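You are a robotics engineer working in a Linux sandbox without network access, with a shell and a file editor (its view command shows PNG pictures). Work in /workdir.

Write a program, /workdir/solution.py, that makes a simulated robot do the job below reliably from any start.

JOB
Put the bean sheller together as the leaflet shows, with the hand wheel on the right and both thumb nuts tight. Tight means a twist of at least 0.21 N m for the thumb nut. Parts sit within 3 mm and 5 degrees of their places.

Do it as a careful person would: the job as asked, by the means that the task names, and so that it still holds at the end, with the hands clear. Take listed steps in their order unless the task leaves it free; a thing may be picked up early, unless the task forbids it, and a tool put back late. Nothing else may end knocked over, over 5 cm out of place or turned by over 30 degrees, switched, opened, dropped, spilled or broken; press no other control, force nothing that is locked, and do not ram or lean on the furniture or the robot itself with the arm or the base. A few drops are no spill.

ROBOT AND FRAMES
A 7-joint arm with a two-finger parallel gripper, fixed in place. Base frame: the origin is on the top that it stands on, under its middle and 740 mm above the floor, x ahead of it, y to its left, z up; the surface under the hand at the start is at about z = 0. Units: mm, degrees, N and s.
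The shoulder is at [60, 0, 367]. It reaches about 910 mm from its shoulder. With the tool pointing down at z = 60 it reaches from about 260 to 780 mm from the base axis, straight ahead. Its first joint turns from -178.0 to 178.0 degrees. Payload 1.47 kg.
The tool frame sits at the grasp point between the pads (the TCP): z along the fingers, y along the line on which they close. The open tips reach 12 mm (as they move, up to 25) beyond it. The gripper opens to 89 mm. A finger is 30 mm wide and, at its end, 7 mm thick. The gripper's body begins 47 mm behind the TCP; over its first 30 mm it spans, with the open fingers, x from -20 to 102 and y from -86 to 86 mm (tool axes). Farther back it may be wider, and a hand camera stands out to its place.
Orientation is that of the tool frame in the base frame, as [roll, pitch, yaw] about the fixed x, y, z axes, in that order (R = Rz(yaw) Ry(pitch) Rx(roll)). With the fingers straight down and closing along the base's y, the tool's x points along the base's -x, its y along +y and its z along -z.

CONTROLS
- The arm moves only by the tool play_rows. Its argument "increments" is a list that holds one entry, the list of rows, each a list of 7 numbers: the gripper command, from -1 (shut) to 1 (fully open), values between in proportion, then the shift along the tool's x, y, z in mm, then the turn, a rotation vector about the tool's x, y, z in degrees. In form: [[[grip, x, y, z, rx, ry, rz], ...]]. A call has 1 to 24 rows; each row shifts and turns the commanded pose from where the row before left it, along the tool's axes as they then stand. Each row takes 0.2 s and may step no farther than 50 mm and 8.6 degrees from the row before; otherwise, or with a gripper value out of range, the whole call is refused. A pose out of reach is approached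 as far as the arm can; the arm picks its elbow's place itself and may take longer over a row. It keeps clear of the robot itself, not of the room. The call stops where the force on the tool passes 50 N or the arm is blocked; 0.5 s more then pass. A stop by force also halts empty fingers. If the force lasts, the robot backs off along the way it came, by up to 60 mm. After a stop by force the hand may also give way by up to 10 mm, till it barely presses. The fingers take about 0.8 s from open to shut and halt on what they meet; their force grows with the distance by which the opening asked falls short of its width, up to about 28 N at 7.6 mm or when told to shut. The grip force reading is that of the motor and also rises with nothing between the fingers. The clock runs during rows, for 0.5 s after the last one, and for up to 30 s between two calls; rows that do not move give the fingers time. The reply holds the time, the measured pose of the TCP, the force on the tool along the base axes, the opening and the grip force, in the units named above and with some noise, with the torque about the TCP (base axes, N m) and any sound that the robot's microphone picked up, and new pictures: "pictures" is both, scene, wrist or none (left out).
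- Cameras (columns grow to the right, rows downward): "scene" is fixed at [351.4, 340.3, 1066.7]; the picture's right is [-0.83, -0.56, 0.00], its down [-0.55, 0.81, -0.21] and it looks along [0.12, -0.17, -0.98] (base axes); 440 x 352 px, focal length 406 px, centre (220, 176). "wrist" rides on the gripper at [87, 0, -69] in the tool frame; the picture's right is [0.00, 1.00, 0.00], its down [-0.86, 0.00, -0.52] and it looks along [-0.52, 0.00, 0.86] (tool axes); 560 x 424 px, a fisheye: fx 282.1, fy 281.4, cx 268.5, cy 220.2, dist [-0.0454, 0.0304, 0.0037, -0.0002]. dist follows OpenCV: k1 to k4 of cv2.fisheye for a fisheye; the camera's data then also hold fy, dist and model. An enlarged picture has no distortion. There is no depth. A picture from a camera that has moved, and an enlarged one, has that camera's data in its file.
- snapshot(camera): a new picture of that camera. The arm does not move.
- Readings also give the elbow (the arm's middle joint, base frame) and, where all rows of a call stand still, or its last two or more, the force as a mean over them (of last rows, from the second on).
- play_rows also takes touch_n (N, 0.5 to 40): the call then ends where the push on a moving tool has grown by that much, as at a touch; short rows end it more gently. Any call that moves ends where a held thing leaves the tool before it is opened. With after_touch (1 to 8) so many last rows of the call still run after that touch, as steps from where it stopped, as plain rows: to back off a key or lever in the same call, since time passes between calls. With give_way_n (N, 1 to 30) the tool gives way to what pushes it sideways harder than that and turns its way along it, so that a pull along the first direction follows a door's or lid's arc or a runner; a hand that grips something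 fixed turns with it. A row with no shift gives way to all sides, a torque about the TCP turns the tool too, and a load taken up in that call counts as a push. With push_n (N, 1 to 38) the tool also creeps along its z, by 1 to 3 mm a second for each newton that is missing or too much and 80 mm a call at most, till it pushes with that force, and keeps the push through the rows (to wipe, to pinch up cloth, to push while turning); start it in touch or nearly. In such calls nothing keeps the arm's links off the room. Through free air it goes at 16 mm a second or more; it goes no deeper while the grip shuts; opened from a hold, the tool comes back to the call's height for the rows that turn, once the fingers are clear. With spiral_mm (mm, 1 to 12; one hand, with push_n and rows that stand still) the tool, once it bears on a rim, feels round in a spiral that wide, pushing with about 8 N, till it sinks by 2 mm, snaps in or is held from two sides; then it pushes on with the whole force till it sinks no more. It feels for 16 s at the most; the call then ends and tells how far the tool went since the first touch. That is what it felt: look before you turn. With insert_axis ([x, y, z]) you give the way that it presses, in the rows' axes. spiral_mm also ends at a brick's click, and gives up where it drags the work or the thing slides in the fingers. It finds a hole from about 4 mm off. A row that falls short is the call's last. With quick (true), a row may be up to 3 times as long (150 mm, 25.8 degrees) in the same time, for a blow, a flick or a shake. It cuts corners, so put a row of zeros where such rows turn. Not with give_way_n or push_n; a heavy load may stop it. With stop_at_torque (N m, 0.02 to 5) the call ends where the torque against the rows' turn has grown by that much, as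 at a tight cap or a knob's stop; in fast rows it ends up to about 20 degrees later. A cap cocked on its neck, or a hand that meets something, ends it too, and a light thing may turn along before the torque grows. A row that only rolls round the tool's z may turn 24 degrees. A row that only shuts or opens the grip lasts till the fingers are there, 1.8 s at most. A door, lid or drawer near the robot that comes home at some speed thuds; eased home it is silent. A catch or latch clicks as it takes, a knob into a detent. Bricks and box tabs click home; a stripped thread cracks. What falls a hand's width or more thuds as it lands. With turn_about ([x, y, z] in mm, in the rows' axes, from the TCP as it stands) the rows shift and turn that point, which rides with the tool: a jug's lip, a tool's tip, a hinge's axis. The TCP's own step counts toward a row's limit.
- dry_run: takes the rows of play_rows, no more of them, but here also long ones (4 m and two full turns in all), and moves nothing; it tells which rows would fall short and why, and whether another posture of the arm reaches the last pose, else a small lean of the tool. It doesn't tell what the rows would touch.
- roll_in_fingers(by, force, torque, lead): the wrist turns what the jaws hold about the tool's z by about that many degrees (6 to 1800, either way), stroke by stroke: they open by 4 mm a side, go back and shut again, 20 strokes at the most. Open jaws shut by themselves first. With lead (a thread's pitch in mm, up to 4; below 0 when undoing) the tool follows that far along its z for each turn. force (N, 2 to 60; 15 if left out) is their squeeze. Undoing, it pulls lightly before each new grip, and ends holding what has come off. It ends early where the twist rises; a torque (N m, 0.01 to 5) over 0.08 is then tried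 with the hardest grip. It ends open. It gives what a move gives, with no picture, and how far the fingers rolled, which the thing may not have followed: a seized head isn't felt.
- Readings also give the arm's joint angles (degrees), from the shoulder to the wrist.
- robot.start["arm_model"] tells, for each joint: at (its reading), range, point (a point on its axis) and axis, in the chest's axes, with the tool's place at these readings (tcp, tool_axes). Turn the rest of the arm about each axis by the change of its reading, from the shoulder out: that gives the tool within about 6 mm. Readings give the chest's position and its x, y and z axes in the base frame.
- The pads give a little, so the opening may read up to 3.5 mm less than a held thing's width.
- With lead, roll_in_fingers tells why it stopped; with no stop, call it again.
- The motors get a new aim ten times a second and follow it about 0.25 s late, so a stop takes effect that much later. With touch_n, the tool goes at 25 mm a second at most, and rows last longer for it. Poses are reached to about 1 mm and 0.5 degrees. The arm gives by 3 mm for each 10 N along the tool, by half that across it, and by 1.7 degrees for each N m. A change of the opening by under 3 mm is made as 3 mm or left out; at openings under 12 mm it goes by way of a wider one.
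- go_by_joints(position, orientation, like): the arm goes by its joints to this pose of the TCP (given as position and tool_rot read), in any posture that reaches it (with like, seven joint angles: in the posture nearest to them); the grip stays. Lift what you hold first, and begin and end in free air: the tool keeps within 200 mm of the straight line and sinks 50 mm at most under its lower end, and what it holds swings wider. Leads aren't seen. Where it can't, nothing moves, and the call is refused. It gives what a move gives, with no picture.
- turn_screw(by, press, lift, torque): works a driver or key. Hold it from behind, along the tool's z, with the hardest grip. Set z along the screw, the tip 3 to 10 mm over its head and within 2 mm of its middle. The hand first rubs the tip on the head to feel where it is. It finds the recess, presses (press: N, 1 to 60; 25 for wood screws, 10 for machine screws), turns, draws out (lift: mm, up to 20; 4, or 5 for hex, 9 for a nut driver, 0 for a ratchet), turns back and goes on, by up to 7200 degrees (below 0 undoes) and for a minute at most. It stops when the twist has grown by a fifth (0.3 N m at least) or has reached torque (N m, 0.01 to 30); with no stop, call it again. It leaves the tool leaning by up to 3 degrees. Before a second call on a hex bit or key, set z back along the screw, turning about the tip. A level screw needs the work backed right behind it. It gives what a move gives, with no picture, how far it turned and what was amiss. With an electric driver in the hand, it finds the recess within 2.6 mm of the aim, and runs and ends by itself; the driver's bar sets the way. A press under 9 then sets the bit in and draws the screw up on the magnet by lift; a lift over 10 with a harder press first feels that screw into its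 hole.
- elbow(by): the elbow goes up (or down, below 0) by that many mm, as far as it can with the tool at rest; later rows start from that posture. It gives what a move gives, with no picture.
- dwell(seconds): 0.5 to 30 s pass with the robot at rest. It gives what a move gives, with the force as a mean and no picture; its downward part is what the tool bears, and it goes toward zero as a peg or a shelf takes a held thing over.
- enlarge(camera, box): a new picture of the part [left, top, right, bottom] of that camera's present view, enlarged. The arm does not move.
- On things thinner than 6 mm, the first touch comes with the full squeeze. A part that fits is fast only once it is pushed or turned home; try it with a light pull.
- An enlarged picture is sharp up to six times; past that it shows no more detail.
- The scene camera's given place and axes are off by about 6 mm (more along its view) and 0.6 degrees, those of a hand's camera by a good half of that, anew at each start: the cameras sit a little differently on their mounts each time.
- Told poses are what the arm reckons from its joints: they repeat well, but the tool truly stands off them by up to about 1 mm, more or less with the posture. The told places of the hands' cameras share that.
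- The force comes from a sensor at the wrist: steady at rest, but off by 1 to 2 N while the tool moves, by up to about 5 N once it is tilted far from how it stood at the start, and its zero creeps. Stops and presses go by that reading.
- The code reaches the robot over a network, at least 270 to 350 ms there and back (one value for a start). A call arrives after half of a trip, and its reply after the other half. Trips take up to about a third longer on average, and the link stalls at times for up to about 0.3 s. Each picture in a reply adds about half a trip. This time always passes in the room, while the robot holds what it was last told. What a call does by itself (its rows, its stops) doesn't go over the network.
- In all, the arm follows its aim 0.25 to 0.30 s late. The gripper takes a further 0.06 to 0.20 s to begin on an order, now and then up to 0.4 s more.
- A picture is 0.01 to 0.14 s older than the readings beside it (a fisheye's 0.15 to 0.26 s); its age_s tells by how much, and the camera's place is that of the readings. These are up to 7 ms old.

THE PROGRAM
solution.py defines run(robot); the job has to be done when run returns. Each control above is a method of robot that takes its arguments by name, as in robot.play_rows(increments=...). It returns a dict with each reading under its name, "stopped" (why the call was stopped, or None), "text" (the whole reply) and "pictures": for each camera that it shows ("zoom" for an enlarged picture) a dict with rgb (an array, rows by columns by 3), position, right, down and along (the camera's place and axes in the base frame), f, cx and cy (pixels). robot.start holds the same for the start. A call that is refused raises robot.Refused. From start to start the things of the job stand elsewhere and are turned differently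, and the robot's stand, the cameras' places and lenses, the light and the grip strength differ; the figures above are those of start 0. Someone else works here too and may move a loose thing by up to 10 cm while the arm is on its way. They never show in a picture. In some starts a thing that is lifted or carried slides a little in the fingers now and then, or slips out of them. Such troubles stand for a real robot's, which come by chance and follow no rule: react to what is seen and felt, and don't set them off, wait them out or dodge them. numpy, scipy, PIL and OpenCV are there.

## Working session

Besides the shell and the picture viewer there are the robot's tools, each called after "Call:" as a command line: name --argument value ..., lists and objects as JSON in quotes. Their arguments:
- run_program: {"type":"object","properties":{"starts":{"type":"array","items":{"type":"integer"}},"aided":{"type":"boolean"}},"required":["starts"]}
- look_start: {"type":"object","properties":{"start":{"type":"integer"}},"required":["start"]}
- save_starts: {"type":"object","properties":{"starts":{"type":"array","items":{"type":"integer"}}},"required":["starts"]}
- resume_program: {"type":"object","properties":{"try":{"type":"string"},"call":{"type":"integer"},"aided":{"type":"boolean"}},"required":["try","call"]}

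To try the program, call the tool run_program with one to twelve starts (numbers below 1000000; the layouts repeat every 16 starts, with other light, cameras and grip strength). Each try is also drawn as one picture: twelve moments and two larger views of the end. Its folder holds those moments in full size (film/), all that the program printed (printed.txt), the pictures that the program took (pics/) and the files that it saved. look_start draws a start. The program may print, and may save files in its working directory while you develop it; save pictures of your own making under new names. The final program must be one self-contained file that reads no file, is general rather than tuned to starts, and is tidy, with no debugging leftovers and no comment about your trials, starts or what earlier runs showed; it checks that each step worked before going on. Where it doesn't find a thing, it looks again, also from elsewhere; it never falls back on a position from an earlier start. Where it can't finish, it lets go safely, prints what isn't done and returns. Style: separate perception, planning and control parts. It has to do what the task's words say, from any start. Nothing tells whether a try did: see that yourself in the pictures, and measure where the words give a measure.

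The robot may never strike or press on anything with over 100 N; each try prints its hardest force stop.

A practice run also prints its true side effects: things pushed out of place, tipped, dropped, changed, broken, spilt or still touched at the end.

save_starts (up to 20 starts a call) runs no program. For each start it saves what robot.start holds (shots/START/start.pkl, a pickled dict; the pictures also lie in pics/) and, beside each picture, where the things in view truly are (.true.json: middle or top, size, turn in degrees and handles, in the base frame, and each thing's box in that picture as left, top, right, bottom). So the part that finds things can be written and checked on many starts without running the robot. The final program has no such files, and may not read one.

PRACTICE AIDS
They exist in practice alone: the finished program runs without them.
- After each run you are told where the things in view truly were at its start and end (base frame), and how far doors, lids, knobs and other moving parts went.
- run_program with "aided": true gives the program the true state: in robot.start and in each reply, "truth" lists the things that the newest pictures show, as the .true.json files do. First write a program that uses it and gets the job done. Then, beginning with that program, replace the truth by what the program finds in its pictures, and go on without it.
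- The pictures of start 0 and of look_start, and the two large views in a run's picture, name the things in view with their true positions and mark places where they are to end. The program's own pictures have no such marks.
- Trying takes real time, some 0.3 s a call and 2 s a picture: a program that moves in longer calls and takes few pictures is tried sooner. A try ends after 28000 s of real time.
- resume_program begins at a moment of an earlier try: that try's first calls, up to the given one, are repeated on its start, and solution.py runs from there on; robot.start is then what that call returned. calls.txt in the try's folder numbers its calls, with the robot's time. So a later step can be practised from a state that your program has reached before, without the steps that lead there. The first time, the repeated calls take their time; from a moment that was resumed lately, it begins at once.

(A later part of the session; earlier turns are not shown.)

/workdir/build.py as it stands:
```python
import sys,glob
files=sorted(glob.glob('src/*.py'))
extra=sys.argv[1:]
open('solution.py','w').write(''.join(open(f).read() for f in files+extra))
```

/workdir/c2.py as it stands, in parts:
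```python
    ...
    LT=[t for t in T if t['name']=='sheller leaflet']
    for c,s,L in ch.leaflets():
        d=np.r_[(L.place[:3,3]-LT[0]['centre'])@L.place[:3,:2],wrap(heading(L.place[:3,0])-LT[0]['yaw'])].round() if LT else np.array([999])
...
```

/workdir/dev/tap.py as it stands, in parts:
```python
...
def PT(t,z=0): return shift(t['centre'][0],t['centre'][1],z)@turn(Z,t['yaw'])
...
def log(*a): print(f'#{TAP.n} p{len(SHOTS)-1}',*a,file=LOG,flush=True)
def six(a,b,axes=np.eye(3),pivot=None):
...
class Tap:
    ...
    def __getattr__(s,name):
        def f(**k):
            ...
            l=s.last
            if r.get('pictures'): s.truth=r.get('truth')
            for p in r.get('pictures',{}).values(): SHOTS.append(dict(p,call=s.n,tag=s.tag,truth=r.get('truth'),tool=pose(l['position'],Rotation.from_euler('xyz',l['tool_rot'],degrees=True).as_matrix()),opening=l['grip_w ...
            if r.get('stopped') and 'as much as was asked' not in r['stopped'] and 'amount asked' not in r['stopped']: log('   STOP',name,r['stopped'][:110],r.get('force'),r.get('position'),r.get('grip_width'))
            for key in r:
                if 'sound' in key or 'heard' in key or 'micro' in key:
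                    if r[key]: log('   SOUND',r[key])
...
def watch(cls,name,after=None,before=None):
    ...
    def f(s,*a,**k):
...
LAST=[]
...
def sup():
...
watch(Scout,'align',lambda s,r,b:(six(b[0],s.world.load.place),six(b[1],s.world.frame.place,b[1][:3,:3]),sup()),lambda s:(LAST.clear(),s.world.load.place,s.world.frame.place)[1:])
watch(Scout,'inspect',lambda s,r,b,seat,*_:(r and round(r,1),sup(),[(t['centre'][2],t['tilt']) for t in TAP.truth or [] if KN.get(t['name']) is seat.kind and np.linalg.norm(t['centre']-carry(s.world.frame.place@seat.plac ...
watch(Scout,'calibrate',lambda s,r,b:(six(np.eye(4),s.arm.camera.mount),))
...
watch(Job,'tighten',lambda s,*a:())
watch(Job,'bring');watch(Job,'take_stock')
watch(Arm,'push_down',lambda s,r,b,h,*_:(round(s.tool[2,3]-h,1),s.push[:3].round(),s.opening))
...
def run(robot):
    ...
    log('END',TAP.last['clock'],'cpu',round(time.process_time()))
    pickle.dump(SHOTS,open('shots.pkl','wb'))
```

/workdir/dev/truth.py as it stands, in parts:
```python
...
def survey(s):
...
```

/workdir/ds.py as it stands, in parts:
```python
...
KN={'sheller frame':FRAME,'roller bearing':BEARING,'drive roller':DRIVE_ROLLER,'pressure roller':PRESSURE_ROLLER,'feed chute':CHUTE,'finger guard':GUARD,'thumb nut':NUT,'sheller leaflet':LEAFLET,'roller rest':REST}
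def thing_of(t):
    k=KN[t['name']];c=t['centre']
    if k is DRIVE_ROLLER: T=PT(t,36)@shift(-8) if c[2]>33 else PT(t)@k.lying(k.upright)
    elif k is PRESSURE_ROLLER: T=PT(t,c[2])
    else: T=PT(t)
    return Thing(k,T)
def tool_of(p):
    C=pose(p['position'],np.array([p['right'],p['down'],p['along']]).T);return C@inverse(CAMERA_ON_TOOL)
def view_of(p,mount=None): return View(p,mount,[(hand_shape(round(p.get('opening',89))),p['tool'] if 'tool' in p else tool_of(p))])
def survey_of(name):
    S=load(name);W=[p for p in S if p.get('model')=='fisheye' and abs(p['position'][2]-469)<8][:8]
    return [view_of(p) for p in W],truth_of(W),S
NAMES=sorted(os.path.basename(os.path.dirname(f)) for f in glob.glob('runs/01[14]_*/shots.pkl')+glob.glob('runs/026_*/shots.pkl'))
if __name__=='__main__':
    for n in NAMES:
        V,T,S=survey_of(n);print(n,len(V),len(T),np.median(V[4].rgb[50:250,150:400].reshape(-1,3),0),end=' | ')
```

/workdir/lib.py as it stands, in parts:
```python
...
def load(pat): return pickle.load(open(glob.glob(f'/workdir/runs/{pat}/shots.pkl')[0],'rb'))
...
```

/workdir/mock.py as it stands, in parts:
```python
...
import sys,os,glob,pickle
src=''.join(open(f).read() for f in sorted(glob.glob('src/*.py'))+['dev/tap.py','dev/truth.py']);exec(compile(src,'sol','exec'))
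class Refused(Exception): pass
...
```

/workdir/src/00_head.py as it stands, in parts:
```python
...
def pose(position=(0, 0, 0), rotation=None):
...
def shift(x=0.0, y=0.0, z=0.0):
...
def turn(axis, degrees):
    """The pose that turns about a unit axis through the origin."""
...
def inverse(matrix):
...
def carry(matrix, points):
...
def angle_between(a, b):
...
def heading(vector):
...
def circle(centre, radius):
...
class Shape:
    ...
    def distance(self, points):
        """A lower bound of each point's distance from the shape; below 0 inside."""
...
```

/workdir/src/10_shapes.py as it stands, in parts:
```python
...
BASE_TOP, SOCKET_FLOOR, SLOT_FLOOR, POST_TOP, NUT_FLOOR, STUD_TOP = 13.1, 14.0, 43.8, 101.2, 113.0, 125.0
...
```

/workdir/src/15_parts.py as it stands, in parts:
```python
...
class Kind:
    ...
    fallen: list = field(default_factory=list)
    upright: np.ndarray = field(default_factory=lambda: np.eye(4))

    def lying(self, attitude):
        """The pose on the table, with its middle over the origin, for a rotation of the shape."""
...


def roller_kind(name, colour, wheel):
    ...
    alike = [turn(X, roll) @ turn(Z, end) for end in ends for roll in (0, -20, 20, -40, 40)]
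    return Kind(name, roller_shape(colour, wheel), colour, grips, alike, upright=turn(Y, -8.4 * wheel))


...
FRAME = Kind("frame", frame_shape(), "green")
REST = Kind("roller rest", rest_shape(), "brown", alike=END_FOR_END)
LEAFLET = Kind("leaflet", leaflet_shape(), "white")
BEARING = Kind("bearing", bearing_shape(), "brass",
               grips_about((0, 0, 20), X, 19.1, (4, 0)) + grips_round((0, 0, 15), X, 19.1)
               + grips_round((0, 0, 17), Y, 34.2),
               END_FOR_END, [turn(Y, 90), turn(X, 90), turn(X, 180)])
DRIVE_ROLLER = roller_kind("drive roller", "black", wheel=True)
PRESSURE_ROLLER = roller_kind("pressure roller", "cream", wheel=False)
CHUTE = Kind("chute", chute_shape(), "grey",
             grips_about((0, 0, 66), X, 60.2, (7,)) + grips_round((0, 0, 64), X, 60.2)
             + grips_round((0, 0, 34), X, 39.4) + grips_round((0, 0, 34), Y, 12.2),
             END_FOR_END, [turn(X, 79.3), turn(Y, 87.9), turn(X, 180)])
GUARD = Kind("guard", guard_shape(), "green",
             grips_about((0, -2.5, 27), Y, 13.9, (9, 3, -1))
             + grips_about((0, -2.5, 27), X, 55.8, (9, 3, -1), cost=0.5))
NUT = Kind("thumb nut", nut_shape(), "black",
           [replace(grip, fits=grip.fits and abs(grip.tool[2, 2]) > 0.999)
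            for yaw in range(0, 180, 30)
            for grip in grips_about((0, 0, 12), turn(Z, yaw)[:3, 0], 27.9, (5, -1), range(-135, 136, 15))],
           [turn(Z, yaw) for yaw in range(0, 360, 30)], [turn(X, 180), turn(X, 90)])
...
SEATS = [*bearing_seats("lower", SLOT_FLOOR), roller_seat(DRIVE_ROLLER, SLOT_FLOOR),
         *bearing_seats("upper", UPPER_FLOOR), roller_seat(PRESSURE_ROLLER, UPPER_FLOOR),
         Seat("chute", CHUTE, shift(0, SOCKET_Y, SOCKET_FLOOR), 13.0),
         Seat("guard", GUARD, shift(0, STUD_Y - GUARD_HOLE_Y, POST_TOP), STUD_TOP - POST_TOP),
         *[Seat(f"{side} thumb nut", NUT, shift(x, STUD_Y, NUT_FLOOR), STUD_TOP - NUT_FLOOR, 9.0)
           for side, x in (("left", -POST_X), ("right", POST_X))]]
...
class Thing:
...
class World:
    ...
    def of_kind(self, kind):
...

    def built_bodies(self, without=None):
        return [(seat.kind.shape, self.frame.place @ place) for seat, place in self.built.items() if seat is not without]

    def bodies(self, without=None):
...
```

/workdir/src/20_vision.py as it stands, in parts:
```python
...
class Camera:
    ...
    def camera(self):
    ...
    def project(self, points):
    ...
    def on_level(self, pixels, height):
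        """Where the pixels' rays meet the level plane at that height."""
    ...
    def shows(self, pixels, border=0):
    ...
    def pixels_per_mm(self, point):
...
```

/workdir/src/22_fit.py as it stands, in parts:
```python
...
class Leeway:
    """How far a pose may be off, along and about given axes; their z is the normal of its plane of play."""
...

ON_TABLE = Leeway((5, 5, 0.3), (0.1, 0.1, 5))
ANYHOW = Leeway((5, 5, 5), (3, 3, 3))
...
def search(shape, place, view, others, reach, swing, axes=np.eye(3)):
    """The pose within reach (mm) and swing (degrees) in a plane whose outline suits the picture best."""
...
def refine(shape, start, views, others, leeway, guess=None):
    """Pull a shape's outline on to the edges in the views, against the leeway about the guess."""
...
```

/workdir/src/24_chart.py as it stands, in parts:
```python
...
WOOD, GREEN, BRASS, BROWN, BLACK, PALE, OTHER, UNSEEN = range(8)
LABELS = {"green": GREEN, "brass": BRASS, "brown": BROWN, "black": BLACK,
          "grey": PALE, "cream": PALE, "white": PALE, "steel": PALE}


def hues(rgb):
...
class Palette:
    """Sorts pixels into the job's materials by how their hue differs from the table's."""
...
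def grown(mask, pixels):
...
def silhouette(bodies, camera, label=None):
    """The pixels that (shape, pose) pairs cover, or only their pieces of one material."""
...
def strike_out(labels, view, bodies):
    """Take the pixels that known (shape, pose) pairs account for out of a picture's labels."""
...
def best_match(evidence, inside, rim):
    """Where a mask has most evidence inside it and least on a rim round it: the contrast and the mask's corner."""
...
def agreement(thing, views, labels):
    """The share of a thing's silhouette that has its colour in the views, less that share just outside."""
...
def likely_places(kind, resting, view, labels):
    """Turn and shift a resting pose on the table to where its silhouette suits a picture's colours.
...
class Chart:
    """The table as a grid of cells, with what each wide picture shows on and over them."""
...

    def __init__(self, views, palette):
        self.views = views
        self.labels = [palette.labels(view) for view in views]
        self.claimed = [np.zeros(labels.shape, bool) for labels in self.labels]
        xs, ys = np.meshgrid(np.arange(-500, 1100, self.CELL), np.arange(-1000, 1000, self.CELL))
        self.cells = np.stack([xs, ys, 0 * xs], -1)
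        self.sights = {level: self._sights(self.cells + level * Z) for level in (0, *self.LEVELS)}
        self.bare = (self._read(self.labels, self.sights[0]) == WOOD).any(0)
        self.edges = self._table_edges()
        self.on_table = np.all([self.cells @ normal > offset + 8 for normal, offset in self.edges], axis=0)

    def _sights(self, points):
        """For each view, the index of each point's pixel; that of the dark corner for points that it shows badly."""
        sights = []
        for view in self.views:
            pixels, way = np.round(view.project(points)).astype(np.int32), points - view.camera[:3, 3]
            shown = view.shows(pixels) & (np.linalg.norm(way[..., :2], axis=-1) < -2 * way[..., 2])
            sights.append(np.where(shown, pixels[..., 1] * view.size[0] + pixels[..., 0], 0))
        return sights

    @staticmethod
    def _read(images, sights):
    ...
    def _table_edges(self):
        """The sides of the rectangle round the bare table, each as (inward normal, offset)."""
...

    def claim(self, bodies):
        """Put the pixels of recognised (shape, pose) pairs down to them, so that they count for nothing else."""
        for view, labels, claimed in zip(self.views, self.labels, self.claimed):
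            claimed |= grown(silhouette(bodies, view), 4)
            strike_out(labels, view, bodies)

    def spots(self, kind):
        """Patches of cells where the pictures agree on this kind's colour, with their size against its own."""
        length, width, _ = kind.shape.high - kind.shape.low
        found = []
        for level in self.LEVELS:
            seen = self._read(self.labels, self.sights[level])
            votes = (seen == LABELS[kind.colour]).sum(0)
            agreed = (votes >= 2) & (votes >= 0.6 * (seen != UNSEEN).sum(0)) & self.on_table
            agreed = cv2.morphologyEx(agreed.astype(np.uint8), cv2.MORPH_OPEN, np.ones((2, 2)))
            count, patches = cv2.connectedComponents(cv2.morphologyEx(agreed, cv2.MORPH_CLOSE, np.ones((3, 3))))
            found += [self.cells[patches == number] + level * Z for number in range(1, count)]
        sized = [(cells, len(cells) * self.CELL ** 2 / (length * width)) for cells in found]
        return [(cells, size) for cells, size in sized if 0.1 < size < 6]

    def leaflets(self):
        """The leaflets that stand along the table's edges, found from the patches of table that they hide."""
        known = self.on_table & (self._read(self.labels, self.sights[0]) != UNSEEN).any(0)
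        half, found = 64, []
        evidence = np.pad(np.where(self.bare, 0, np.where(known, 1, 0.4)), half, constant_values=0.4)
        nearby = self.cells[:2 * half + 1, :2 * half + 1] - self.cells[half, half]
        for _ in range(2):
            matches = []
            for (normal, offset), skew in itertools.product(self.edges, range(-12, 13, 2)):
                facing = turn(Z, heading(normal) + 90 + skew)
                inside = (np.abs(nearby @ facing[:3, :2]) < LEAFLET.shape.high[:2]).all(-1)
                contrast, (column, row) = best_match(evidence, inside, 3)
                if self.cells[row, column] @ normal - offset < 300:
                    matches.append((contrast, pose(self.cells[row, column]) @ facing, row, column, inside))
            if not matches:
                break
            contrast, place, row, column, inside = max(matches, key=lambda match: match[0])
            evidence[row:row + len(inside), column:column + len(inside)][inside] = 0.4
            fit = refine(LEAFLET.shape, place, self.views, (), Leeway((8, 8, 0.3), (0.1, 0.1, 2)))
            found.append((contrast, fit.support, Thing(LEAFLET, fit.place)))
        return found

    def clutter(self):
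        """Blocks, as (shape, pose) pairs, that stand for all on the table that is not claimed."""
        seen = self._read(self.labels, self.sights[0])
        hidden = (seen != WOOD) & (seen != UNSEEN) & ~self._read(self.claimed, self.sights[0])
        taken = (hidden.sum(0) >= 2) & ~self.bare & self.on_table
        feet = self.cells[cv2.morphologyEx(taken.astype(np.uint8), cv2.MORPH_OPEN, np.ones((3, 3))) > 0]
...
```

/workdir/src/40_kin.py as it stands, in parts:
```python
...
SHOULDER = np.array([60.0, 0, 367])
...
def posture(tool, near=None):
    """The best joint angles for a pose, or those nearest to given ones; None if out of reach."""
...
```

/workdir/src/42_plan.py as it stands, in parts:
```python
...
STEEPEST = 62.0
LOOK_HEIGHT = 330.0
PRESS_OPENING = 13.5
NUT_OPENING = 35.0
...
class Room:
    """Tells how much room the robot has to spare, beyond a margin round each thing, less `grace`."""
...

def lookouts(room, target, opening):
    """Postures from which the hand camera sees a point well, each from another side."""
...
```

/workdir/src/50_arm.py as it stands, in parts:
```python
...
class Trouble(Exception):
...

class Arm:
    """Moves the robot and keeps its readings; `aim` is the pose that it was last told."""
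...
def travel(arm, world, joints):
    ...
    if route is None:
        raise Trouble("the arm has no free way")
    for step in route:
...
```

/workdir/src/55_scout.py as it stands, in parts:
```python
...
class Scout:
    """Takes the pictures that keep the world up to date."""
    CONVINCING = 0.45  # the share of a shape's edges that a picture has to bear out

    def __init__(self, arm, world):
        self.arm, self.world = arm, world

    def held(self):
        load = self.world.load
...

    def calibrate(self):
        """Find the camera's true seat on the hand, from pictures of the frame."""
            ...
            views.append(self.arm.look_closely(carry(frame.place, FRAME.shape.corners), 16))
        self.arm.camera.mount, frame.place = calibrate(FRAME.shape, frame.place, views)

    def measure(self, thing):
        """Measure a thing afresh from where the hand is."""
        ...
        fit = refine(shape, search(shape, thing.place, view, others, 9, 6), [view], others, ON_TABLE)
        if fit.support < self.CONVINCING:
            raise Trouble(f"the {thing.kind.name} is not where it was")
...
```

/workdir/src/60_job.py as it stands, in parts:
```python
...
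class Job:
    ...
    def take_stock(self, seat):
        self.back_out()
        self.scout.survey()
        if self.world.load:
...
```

```bash
cd /workdir && python3 - <<'E'
def sub(path,old,new,count=1):
    s=open(path).read();assert old in s,(path,old[:60]);open(path,'w').write(s.replace(old,new,count))
s=open('src/24_chart.py').read()
a=s.index('    def leaflets(self):');b=s.index('    def clutter(self):')
s=s[:a]+'''    def leaflets(self):
        """The leaflets that stand along the table's edges, found from the patches of table that they hide."""
        known = self.on_table & (self._read(self.labels, self.sights[0]) != UNSEEN).any(0)
        evidence, half, found = np.where(self.bare, 0, np.where(known, 1, 0.4)), 64, []
        nearby = self.cells[:2 * half + 1, :2 * half + 1] - self.cells[half, half]

        def footprint(points):
            return (np.abs(points[..., :2]) < LEAFLET.shape.high[:2]).all(-1)

        def match(normal, offset, skew):
            facing, strip = turn(Z, heading(normal) + 90 + skew), evidence * (self.cells @ normal - offset < 320)
            contrast, (column, row) = best_match(np.pad(strip, half, constant_values=0.4),
                                                 footprint(nearby @ facing[:3, :3]), 3)
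            return contrast, pose(self.cells[row, column]) @ facing

        for _ in range(3):
            contrast, place = max((match(*edge, skew) for edge in self.edges for skew in range(-12, 13, 2)),
                                  key=lambda entry: entry[0])
            if contrast < 0.42:
                break
            evidence[footprint(carry(inverse(place), self.cells))] = 0
            found.append(Thing(LEAFLET, refine(LEAFLET.shape, place, self.views, (), Leeway((8, 8, 0.3), (0.1, 0.1, 2))).place))
            found[-1].contrast=contrast
        return found

'''+s[b:]
old=s[s.index('    def __init__(self, views, palette):\n        self.views = views'):s.index('    def _sights')]
s=s.replace(old,'''    def __init__(self, views, palette):
        self.views, self.palette, self.known = views, palette, []
        self.labels = [palette.labels(view) for view in views]
        xs, ys = np.meshgrid(np.arange(-500, 1100, self.CELL), np.arange(-1000, 1000, self.CELL))
        self.cells = np.stack([xs, ys, 0 * xs], -1)
        self.sights = {level: self._sights(self.cells + level * Z) for level in (0, *self.LEVELS)}
        self.bare = (self._read(self.labels, self.sights[0]) == WOOD).any(0)
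        self.edges = self._table_edges()
        self.on_table = self._within(self.cells, 8)
        for view, labels in zip(views, self.labels):
            self._strike_out_walls(labels, view)

    def _within(self, points, margin):
        return np.all([points @ normal > offset + margin for normal, offset in self.edges], axis=0)

    def _strike_out_walls(self, labels, view):
        rows, columns = np.nonzero(labels == PALE)
        beyond = ~self._within(view.on_level(np.c_[columns, rows], 0), 8)
        labels[rows[beyond], columns[beyond]] = UNSEEN

''')
old=s[s.index('    def claim(self'):s.index('    def spots(self')]
s=s.replace(old,'''    def claim(self, bodies):
        """Put the pixels of recognised (shape, pose) pairs down to them, so that they count for nothing else."""
        self.known += bodies
        for view, labels in zip(self.views, self.labels):
            strike_out(labels, view, bodies)

    def recognise(self, kind, cells, view, riders):
        """The thing of this kind that a close view shows at a patch of cells, or None.

        `riders` gives the (shape, pose) pairs that are built into it, for a pose of the thing.
        """
        labels, spot, fits = self.palette.labels(view), cells.mean(0) * (1, 1, 0), []
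        self._strike_out_walls(labels, view)
        strike_out(labels, view, self.known)
        floors = [0] + [FLOORS[shape] for shape, place in self.known
                        if shape in FLOORS and shape.distance(carry(inverse(place), [spot + Z]))[0] < 15]
        poses = [kind.lying(kind.upright), *kind.cradled, *map(kind.lying, kind.fallen)]
        for floor, (rank, resting) in itertools.product(floors, enumerate(poses)):
            for contrast, place in likely_places(kind, pose(spot + floor * Z) @ resting, view, labels):
                if contrast > 0.2:
                    place = search(kind.shape, place, view, self.known + riders(place), 8, 8)
                    fit = refine(kind.shape, place, [view], self.known + riders(place), ON_TABLE)
                    thing = Thing(kind, fit.place)
                    colour = agreement(thing, [view], [labels]), agreement(thing, self.views, self.labels)
                    fits.append((fit.support + sum(colour) - 0.1 * (rank > len(kind.cradled)), fit.support, min(colour), thing))
        if not fits:
            return None
        _, support, colour, thing = max(fits, key=lambda fit: fit[0])
        self.fits=fits
        return thing if support >= CONVINCING and colour >= 0.25 else None

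''')
s=s.replace('''        hidden = (seen != WOOD) & (seen != UNSEEN) & ~self._read(self.claimed, self.sights[0])
''','''        claimed = [grown(silhouette(self.known, view), 4) for view in self.views]
        hidden = (seen != WOOD) & (seen != UNSEEN) & ~self._read(claimed, self.sights[0])
''')
s=s.replace('''"steel": PALE}
''','''"steel": PALE}
FLOORS = {FRAME.shape: BASE_TOP, REST.shape: 4.0}  # the heights at which a fallen part may lie on these
''')
open('src/24_chart.py','w').write(s)
sub('src/22_fit.py','''ON_TABLE = Leeway''','''CONVINCING = 0.45  # the share of a shape's edges that a picture has to bear out
ON_TABLE = Leeway''')
sub('src/15_parts.py','''    upright: np.ndarray = field(default_factory=lambda: np.eye(4))
''','''    upright: np.ndarray = field(default_factory=lambda: np.eye(4))
    cradled: list = field(default_factory=list)
''')
sub('src/15_parts.py','''upright=turn(Y, -8.4 * wheel))''','''upright=turn(Y, -8.4 * wheel),
                cradled=[shift(z=36)])''')
sub('src/15_parts.py','''    def built_bodies(self, without=None):
        return [(seat.kind.shape, self.frame.place @ place) for seat, place in self.built.items() if seat is not without]
''','''    def riders(self, frame, without=None):
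        """Shapes and poses of the built-in parts, for a pose of the frame."""
        return [(seat.kind.shape, frame @ place) for seat, place in self.built.items() if seat is not without]

    def built_bodies(self, without=None):
        return self.riders(self.frame.place, without) if self.built else []

    def lacking(self, kind):
        """How many things of a kind are still to be found."""
        wanted = sum(seat.kind is kind and seat not in self.built for seat in SEATS) if kind.grips else 1
        return wanted - len(self.of_kind(kind)) - bool(self.load and self.load.kind is kind)
''')
s=open('src/55_scout.py').read()
s=s.replace('''    CONVINCING = 0.45  # the share of a shape's edges that a picture has to bear out
''','''    KINDS = (GUARD, DRIVE_ROLLER, PRESSURE_ROLLER, REST, BEARING, NUT, CHUTE)
    SWEEPS = ((330, 0), (480, 0), (400, 180))  # the radius of the hand's arc, and the camera's turn
''').replace('self.CONVINCING','CONVINCING').replace('''        self.arm, self.world = arm, world
''','''        self.arm, self.world = arm, world
        self.palette, self.calibrated = None, False
''')
s=s.replace('''    def calibrate(self):''','''    def survey(self, needed):
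        """Find all things afresh, and look again from elsewhere while a needed kind is missing."""
        views = self.look_round() if self.palette is None else []
        for radius, roll in self.SWEEPS:
            for joints in sweep(Room(self.world), radius, roll, self.arm):
                with suppress(Blocked):
                    travel(self.arm, self.world, joints)
                    views.append(self.look())
            if self.identify(views) and self.world.of_kind(needed):
                return
        if not self.world.of_kind(FRAME):
            raise Trouble("the frame is not to be seen")

    def look(self):
        view = self.arm.look()
        view.hidden_by += self.held()
        return view

    def look_round(self):
        """Learn the table's colour and the walls' places from where the hand starts."""
        self.arm.rise_to(SWEEP_HEIGHT)
        views = []
        for last in (-120, 0, 120):
            self.arm.swing(np.r_[self.arm.joints[:6], last])
            views.append(self.look())
        self.palette = Palette(views)
        self.chart(views)
        return views

    def chart(self, views):
        """Chart the table, taking all on it for clutter but the leaflets and the frame as it was last seen."""
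        world = self.world
        for view in views:
            view.mount = self.arm.camera.mount
        chart = Chart(views, self.palette)
        leaflets = chart.leaflets()
        chart.claim([leaflet.body for leaflet in leaflets])
        world.things, world.clutter, world.table_edges = world.of_kind(FRAME) + leaflets, chart.clutter(), chart.edges
        world.walls = [(normal, offset) for normal, offset in chart.edges if offset < -350]
        return chart

    def identify(self, views):
        """Work out what the views show, with a closer look at each thing; False if the frame is not among them."""
        world, chart = self.world, self.chart(views)
        frame = self.find(FRAME, chart, [])
        if frame is None:
            return False
        world.things = world.of_kind(LEAFLET) + [frame]
        if not self.calibrated:
            self.calibrate()
            chart = self.chart(views)
        chart.claim([frame.body] + world.built_bodies())
        for kind in self.KINDS:
            tried = []
            while world.lacking(kind) > 0 and (thing := self.find(kind, chart, tried)):
                world.things.append(thing)
                chart.claim([thing.body])
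        world.clutter = chart.clutter()
        return True

    def find(self, kind, chart, tried):
        """Look closely at the likely spots for a kind of thing until one shows it, noting those that don't."""
        world = self.world
        near = world.frame.middle if world.of_kind(FRAME) else 400 * X
        riders = world.riders if kind is FRAME else lambda place: []
        spots = sorted(chart.spots(kind), key=lambda spot: abs(np.log(spot[1] / 0.7))
                       + np.linalg.norm(spot[0].mean(0) - near) / 300)
        for cells, _ in spots:
            middle = cells.mean(0)
            if len(tried) >= 8 or any(np.linalg.norm((middle - other)[:2]) < kind.shape.radius for other in tried):
                continue
            for joints in lookouts(Room(world), middle, self.arm.opening)[:2]:
                with suppress(Blocked):
                    travel(self.arm, world, joints)
                    view = self.arm.look_closely(np.vstack([cells, circle(middle, kind.shape.radius)]), 22)
                    view.hidden_by += self.held()
                    if thing := chart.recognise(kind, cells, view, riders):
                        return thing
            tried.append(middle)
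        return None

    def calibrate(self):''')
s=s.replace('''calibrate(FRAME.shape, frame.place, views)
''','''calibrate(FRAME.shape, frame.place, views)
        self.calibrated = True
''')
open('src/55_scout.py','w').write(s)
sub('src/50_arm.py','''class Arm:''','''class Blocked(Trouble):
    """The arm has no free way to where it should go, and has not moved."""


class Arm:''')
sub('src/50_arm.py','raise Trouble("the arm has no free way")','raise Blocked("the arm has no free way")')
sub('src/42_plan.py','''LOOK_HEIGHT = 330.0
''','''LOOK_HEIGHT, SWEEP_HEIGHT = 330.0, 400.0
''')
sub('src/42_plan.py','''def lookouts(''','''def sweep(room, radius, roll, arm):
    """Postures along an arc high over the table, beginning at the end that is nearer to the hand."""
    tools = [over_table(azimuth, radius, SWEEP_HEIGHT) @ turn(Z, roll) for azimuth in range(-98, 95, 24)]
    arc = [joints for tool in tools if room.for_hand(tool, arm.opening) > 20
           and (joints := posture(tool)) is not None and room.for_arm(joints) > 20]
    return arc[::-1] if heading(arm.tool[:3, 3] - SHOULDER) > 0 else arc


def lookouts(''')
sub('src/60_job.py','self.scout.survey()','self.scout.survey(seat.kind)')
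E
sed -i 's/for c,s,L in ch.leaflets():/for L in ch.leaflets():/; s/f.L {c:.2f} {s:.2f} ./f"L {L.contrast:.2f} "/' c2.py
python3 c2.py "NAMES[0::2]" > v/o1.txt & python3 c2.py "NAMES[1::2]" > v/o2.txt; wait; cat v/o1.txt v/o2.txt | sed -E 's/ fr .* ch / ch /; s/ be .*//'
```

```text
100 3s L 0.70 [-1. -2.  1.] L 0.51 other ch 0/22/1.5/0.7
102 3s L 0.70 [-2. -1.  0.] ch 0/12/0.9/0.8
t96 3s L 0.61 [-6.  4.  1.] L 0.46 other ch 7/31/1.8/0.6
t98 3s L 0.68 [-3.  5. -0.] L 0.46 other ch 0/17/1.1/0.7
104 3s L 0.63 [-7.  7.  0.] ch 0/25/1.4/0.6
106 3s L 0.69 [-1. -0. -0.] L 0.61 other ch 0/32/1.5/0.9
108 3s L 0.68 [ 1.  0. -0.] L 0.57 other ch 13/11/1.7/0.8
110 4s L 0.68 [-3.  4.  0.] L 0.46 other ch 0/17/1.6/0.7
112 3s L 0.58 [-3.  8. -0.] L 0.51 other ch 6/18/1.8/0.6
114 4s L 0.57 [-4. 16. -1.] ch 0/27/1.0/0.6
116 3s L 0.69 other L 0.53 other L 0.43 other ch 1/10/1.7/0.6
118 3s L 0.63 [-6.  6. -0.] ch 0/20/1.0/0.5
121 3s L 0.70 [ 6.  2. -0.] ch 0/26/1.3/0.8
124 3s L 0.65 [-3. -3.  0.] L 0.53 other ch 10/10/1.8/0.7
101 4s L 0.72 [4. 4. 0.] L 0.48 other ch 0/20/1.4/0.7
103 3s L 0.70 [-0. -2.  0.] L 0.59 other ch 0/13/1.6/0.8
t97 3s L 0.69 [ 5.  3. -0.] L 0.48 other ch 0/20/1.6/0.6
t99 3s L 0.84 [ 2. -3. -0.] ch 0/4/0.8/0.7
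105 3s L 0.69 [-3. -3.  0.] ch 0/25/1.3/0.7
107 3s L 0.69 [-2.  0.  1.] ch 0/27/1.4/0.7
109 3s L 0.67 [ 0. -5.  0.] L 0.56 other ch 0/26/1.5/0.7
111 4s L 0.67 [-0.  1. -0.] L 0.45 other ch 0/17/1.4/0.8
113 3s L 0.70 [ 5. -4. -0.] L 0.50 other ch 1/17/1.8/0.7
115 3s L 0.67 [-4.  2.  0.] ch 0/14/0.7/0.7
117 3s L 0.64 [ 3.  6. -0.] ch 2/44/1.5/0.7
120 3s L 0.67 [ 1. -1. -0.] L 0.48 other ch 0/31/1.1/0.8
123 2s L 0.67 [-2. -1.  0.] ch 0/22/1.4/0.8
126 3s L 0.68 [-6.  3.  1.] L 0.46 other ch 0/16/1.6/0.7
```

```bash
cd /workdir && python3 - <<'E'
def sub(path,old,new,count=1):
    s=open(path).read();assert old in s,(path,old[:60]);open(path,'w').write(s.replace(old,new,count))
sub('src/24_chart.py','contrast < 0.42','contrast < 0.5')
sub('src/24_chart.py','''            found[-1].contrast=contrast
''','')
sub('src/24_chart.py','''        self.fits=fits
''','')
sub('src/55_scout.py','abs(np.log(spot[1] / 0.7))','abs(np.log(spot[1]))')
sub('src/55_scout.py','len(tried) >= 8','len(tried) >= 10')
sub('dev/tap.py','''            if r.get('pictures'): s.truth=r.get('truth')
''','''            if r.get('pictures'):
                s.truth=r.get('truth')
                for t in s.truth or []:
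                    if t['name'] in KN: s.known[(t['name'],tuple(np.round(np.array(t['centre'])/3)))]=t
''')
sub('dev/tap.py','''watch(Scout,'inspect',lambda s,r,b,seat,*_:(r and round(r,1),sup(),''','''watch(Scout,'inspect',lambda s,r,b,seat,pl:(None if r is None else six(s.world.frame.place@pl,r,s.world.frame.place[:3,:3]),sup(),''')
sub('dev/tap.py','''watch(Job,'bring');''','''def thing_of(t):
    k=KN[t['name']];c=t['centre']
    if k is DRIVE_ROLLER: T=PT(t,36)@shift(-8) if c[2]>33 else PT(t)@k.lying(k.upright)
    elif k is PRESSURE_ROLLER: T=PT(t,c[2])
    else: T=PT(t,t['foot_top_z'][0])
    return Thing(k,T)
def err(th):
    c=[t for t in TAP.known.values() if KN[t['name']] is th.kind]
    if not c: return f'{th.middle.round()} z-axis {th.place[2,2]:.1f}'
    t=min(c,key=lambda t:np.linalg.norm(th.middle[:2]-t['centre'][:2]));o=thing_of(t);per={NUT:1,FRAME:360,GUARD:360,DRIVE_ROLLER:360,LEAFLET:360}.get(th.kind,180)
    d=np.r_[th.middle-o.middle,(heading(th.place[:3,0])-t['yaw']+per/2)%per-per/2,angle_between(th.place[:3,2],o.place[:3,2])]
    return ' '.join(f'{x:.0f}' for x in d)+(f' TILT {t}' if t['tilt']>12 else '')+(' BAD' if np.abs(d).max()>4.5 and th.kind is not LEAFLET else '')
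AG=[]
_agreement=agreement
def agreement(*a):
    r=_agreement(*a);AG.append(r);return r
def rec_after(s,r,b,kind,cells,*_):
    rows=sorted(((a+c+d,a,c,d) for a,c,d in zip(LAST,AG[0::2],AG[1::2])),reverse=True);SHOTS[-1]['spot']=(kind.name,cells)
    return kind.name,cells.mean(0).round(),' | '.join(' '.join(f'{x:.2f}' for x in row[1:]) for row in rows[:3]),'->',err(r) if r else None
watch(Chart,'recognise',rec_after,lambda *a:(LAST.clear(),AG.clear()))
def survey_after(s,r,b,k):
    w=s.world;near=min([round(sh.distance(carry(t.place,t.kind.shape.skin)).min()) for sh,_ in w.clutter for t in w.things if t.kind is not LEAFLET] or [0])
    return TAP.last['clock'],'lacking',[k.name for k in s.KINDS if w.lacking(k)],'leaflets',[err(t) for t in w.of_kind(LEAFLET)],'frame',err(w.frame),'clutter',len(w.clutter),near,'walls',[(round(heading(n)),round(o)) for n,o in w.walls]
watch(Scout,'survey',survey_after,lambda *a:TAP.known.clear())
watch(Scout,'look');watch(Scout,'find')
STEPS=[]
_lever=Arm.lever
def lever(s,p):
    r=_lever(s,p);STEPS.append((s.tool[2,3],s.push[:3].copy(),r));return r
Arm.lever=lever
def slide_after(s,r,b,seat,pl,aside):
    A=s.world.frame.place[:3,:3];T=s.seated_tool(shift(aside)@pl)
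    return r[0],'aside',round(aside,1),six(T,s.arm.tool,A),' '.join(f'{z-T[2,3]-seat.entry:.1f}:{f[2]:.0f}/{l@A[:,0]:.1f}' for z,f,l in STEPS)
watch(Job,'slide_in',slide_after,lambda *a:STEPS.clear())
watch(Job,'bring');''')
sub('dev/tap.py',"    pickle.dump(SHOTS","    if TAP.n: pickle.dump(SHOTS")
open('dev/surv.py','w').write('''

def assemble(s):
    s.take_stock(SEATS[0]);return SEATS
Job.assemble=assemble
''')
sub('src/55_scout.py','''    def look(self):
        view = self.arm.look()''','''    def look(self):
        view = self.arm.look()''')
E
cat > replay.py <<'E'
# offline check of Chart.recognise on the zoom pictures of the survey datasets
exec(open('ds.py').read().split("if __name__")[0])
n=sys.argv[1];V,T,S=survey_of(n);pal=Palette(V);ch=Chart(V,pal);ch.claim([l.body for l in ch.leaflets()])
th=[thing_of(t) for t in T if t['name'] in KN]
Zs=[view_of(p) for p in S if p.get('model')!='fisheye' and 'tool' in p or (p.get('model')!='fisheye' and p['position'][2]<600)]
print(len(Zs),Zs[0].size)
for k in (FRAME,)+Scout.KINDS:
    for t in [t for t in th if t.kind is k]:
        c=[v for v in Zs if v.shows(v.project(carry(t.place,k.shape.corners)),5).all()]
        if c:
            v=max(c,key=lambda v:v.pixels_per_mm(t.middle));t0=time.time()
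            r=ch.recognise(k,circle(t.middle+(8,5,0),10),v,lambda p:[])
            print(k.name,f'{time.time()-t0:.1f}s',None if r is None else ((r.middle-t.middle).round(),round(heading(r.place[:3,0])-heading(t.place[:3,0])),round(r.place[2,2],1)))
        ch.claim([t.body])
E
python3 replay.py 014_start106; python3 replay.py 011_start96
```

```text
17 [560 560]
frame 1.6s (array([ 1.,  0., -1.]), 0, np.float64(1.0))
guard 0.5s (array([-3., -0., -0.]), 0, np.float64(1.0))
drive roller 1.3s (array([ 1., -0., -0.]), 1, np.float64(1.0))
pressure roller 0.5s (array([ 1.,  1., -0.]), 181, np.float64(1.0))
roller rest 1.1s (array([ 1.,  0., -0.]), 0, np.float64(1.0))
bearing 2.4s (array([-1.,  0., -0.]), -181, np.float64(1.0))
bearing 2.4s (array([-1.,  0., -0.]), -179, np.float64(1.0))
bearing 1.9s (array([47., 84., -0.]), -222, np.float64(1.0))
bearing 1.8s (array([-1., -0., -0.]), -180, np.float64(1.0))
thumb nut 0.9s (array([ 0.,  0., -0.]), -22, np.float64(1.0))
thumb nut 1.0s (array([ 0.,  0., -0.]), 5, np.float64(1.0))
chute 2.9s (array([-0., -0., -1.]), -180, np.float64(1.0))
21 [560 560]
frame 1.9s (array([ 4.,  1., -0.]), 0, np.float64(1.0))
guard 0.5s (array([4., 4., 0.]), 0, np.float64(1.0))
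drive roller 1.1s (array([ 2.,  2., -0.]), 0, np.float64(1.0))
pressure roller 0.6s (array([ 3.,  2., -0.]), 180, np.float64(1.0))
roller rest 0.8s (array([3., 2., 0.]), 180, np.float64(1.0))
bearing 2.6s (array([ 5.,  5., -0.]), 1, np.float64(1.0))
bearing 1.8s (array([ 3.,  4., -0.]), 180, np.float64(1.0))
bearing 2.2s (array([ 1.,  3., -0.]), -180, np.float64(1.0))
bearing 2.0s (array([ 4.,  5., -0.]), -180, np.float64(1.0))
thumb nut 1.1s (array([ 6.,  0., -0.]), -5, np.float64(1.0))
thumb nut 1.3s (array([ 5.,  1., -0.]), -115, np.float64(1.0))
chute 3.2s (array([2., 5., 0.]), 0, np.float64(1.0))
```

```bash
cd /workdir && python3 build.py dev/tap.py dev/surv.py && python3 -c "import solution"
```

```text
(no output)
```

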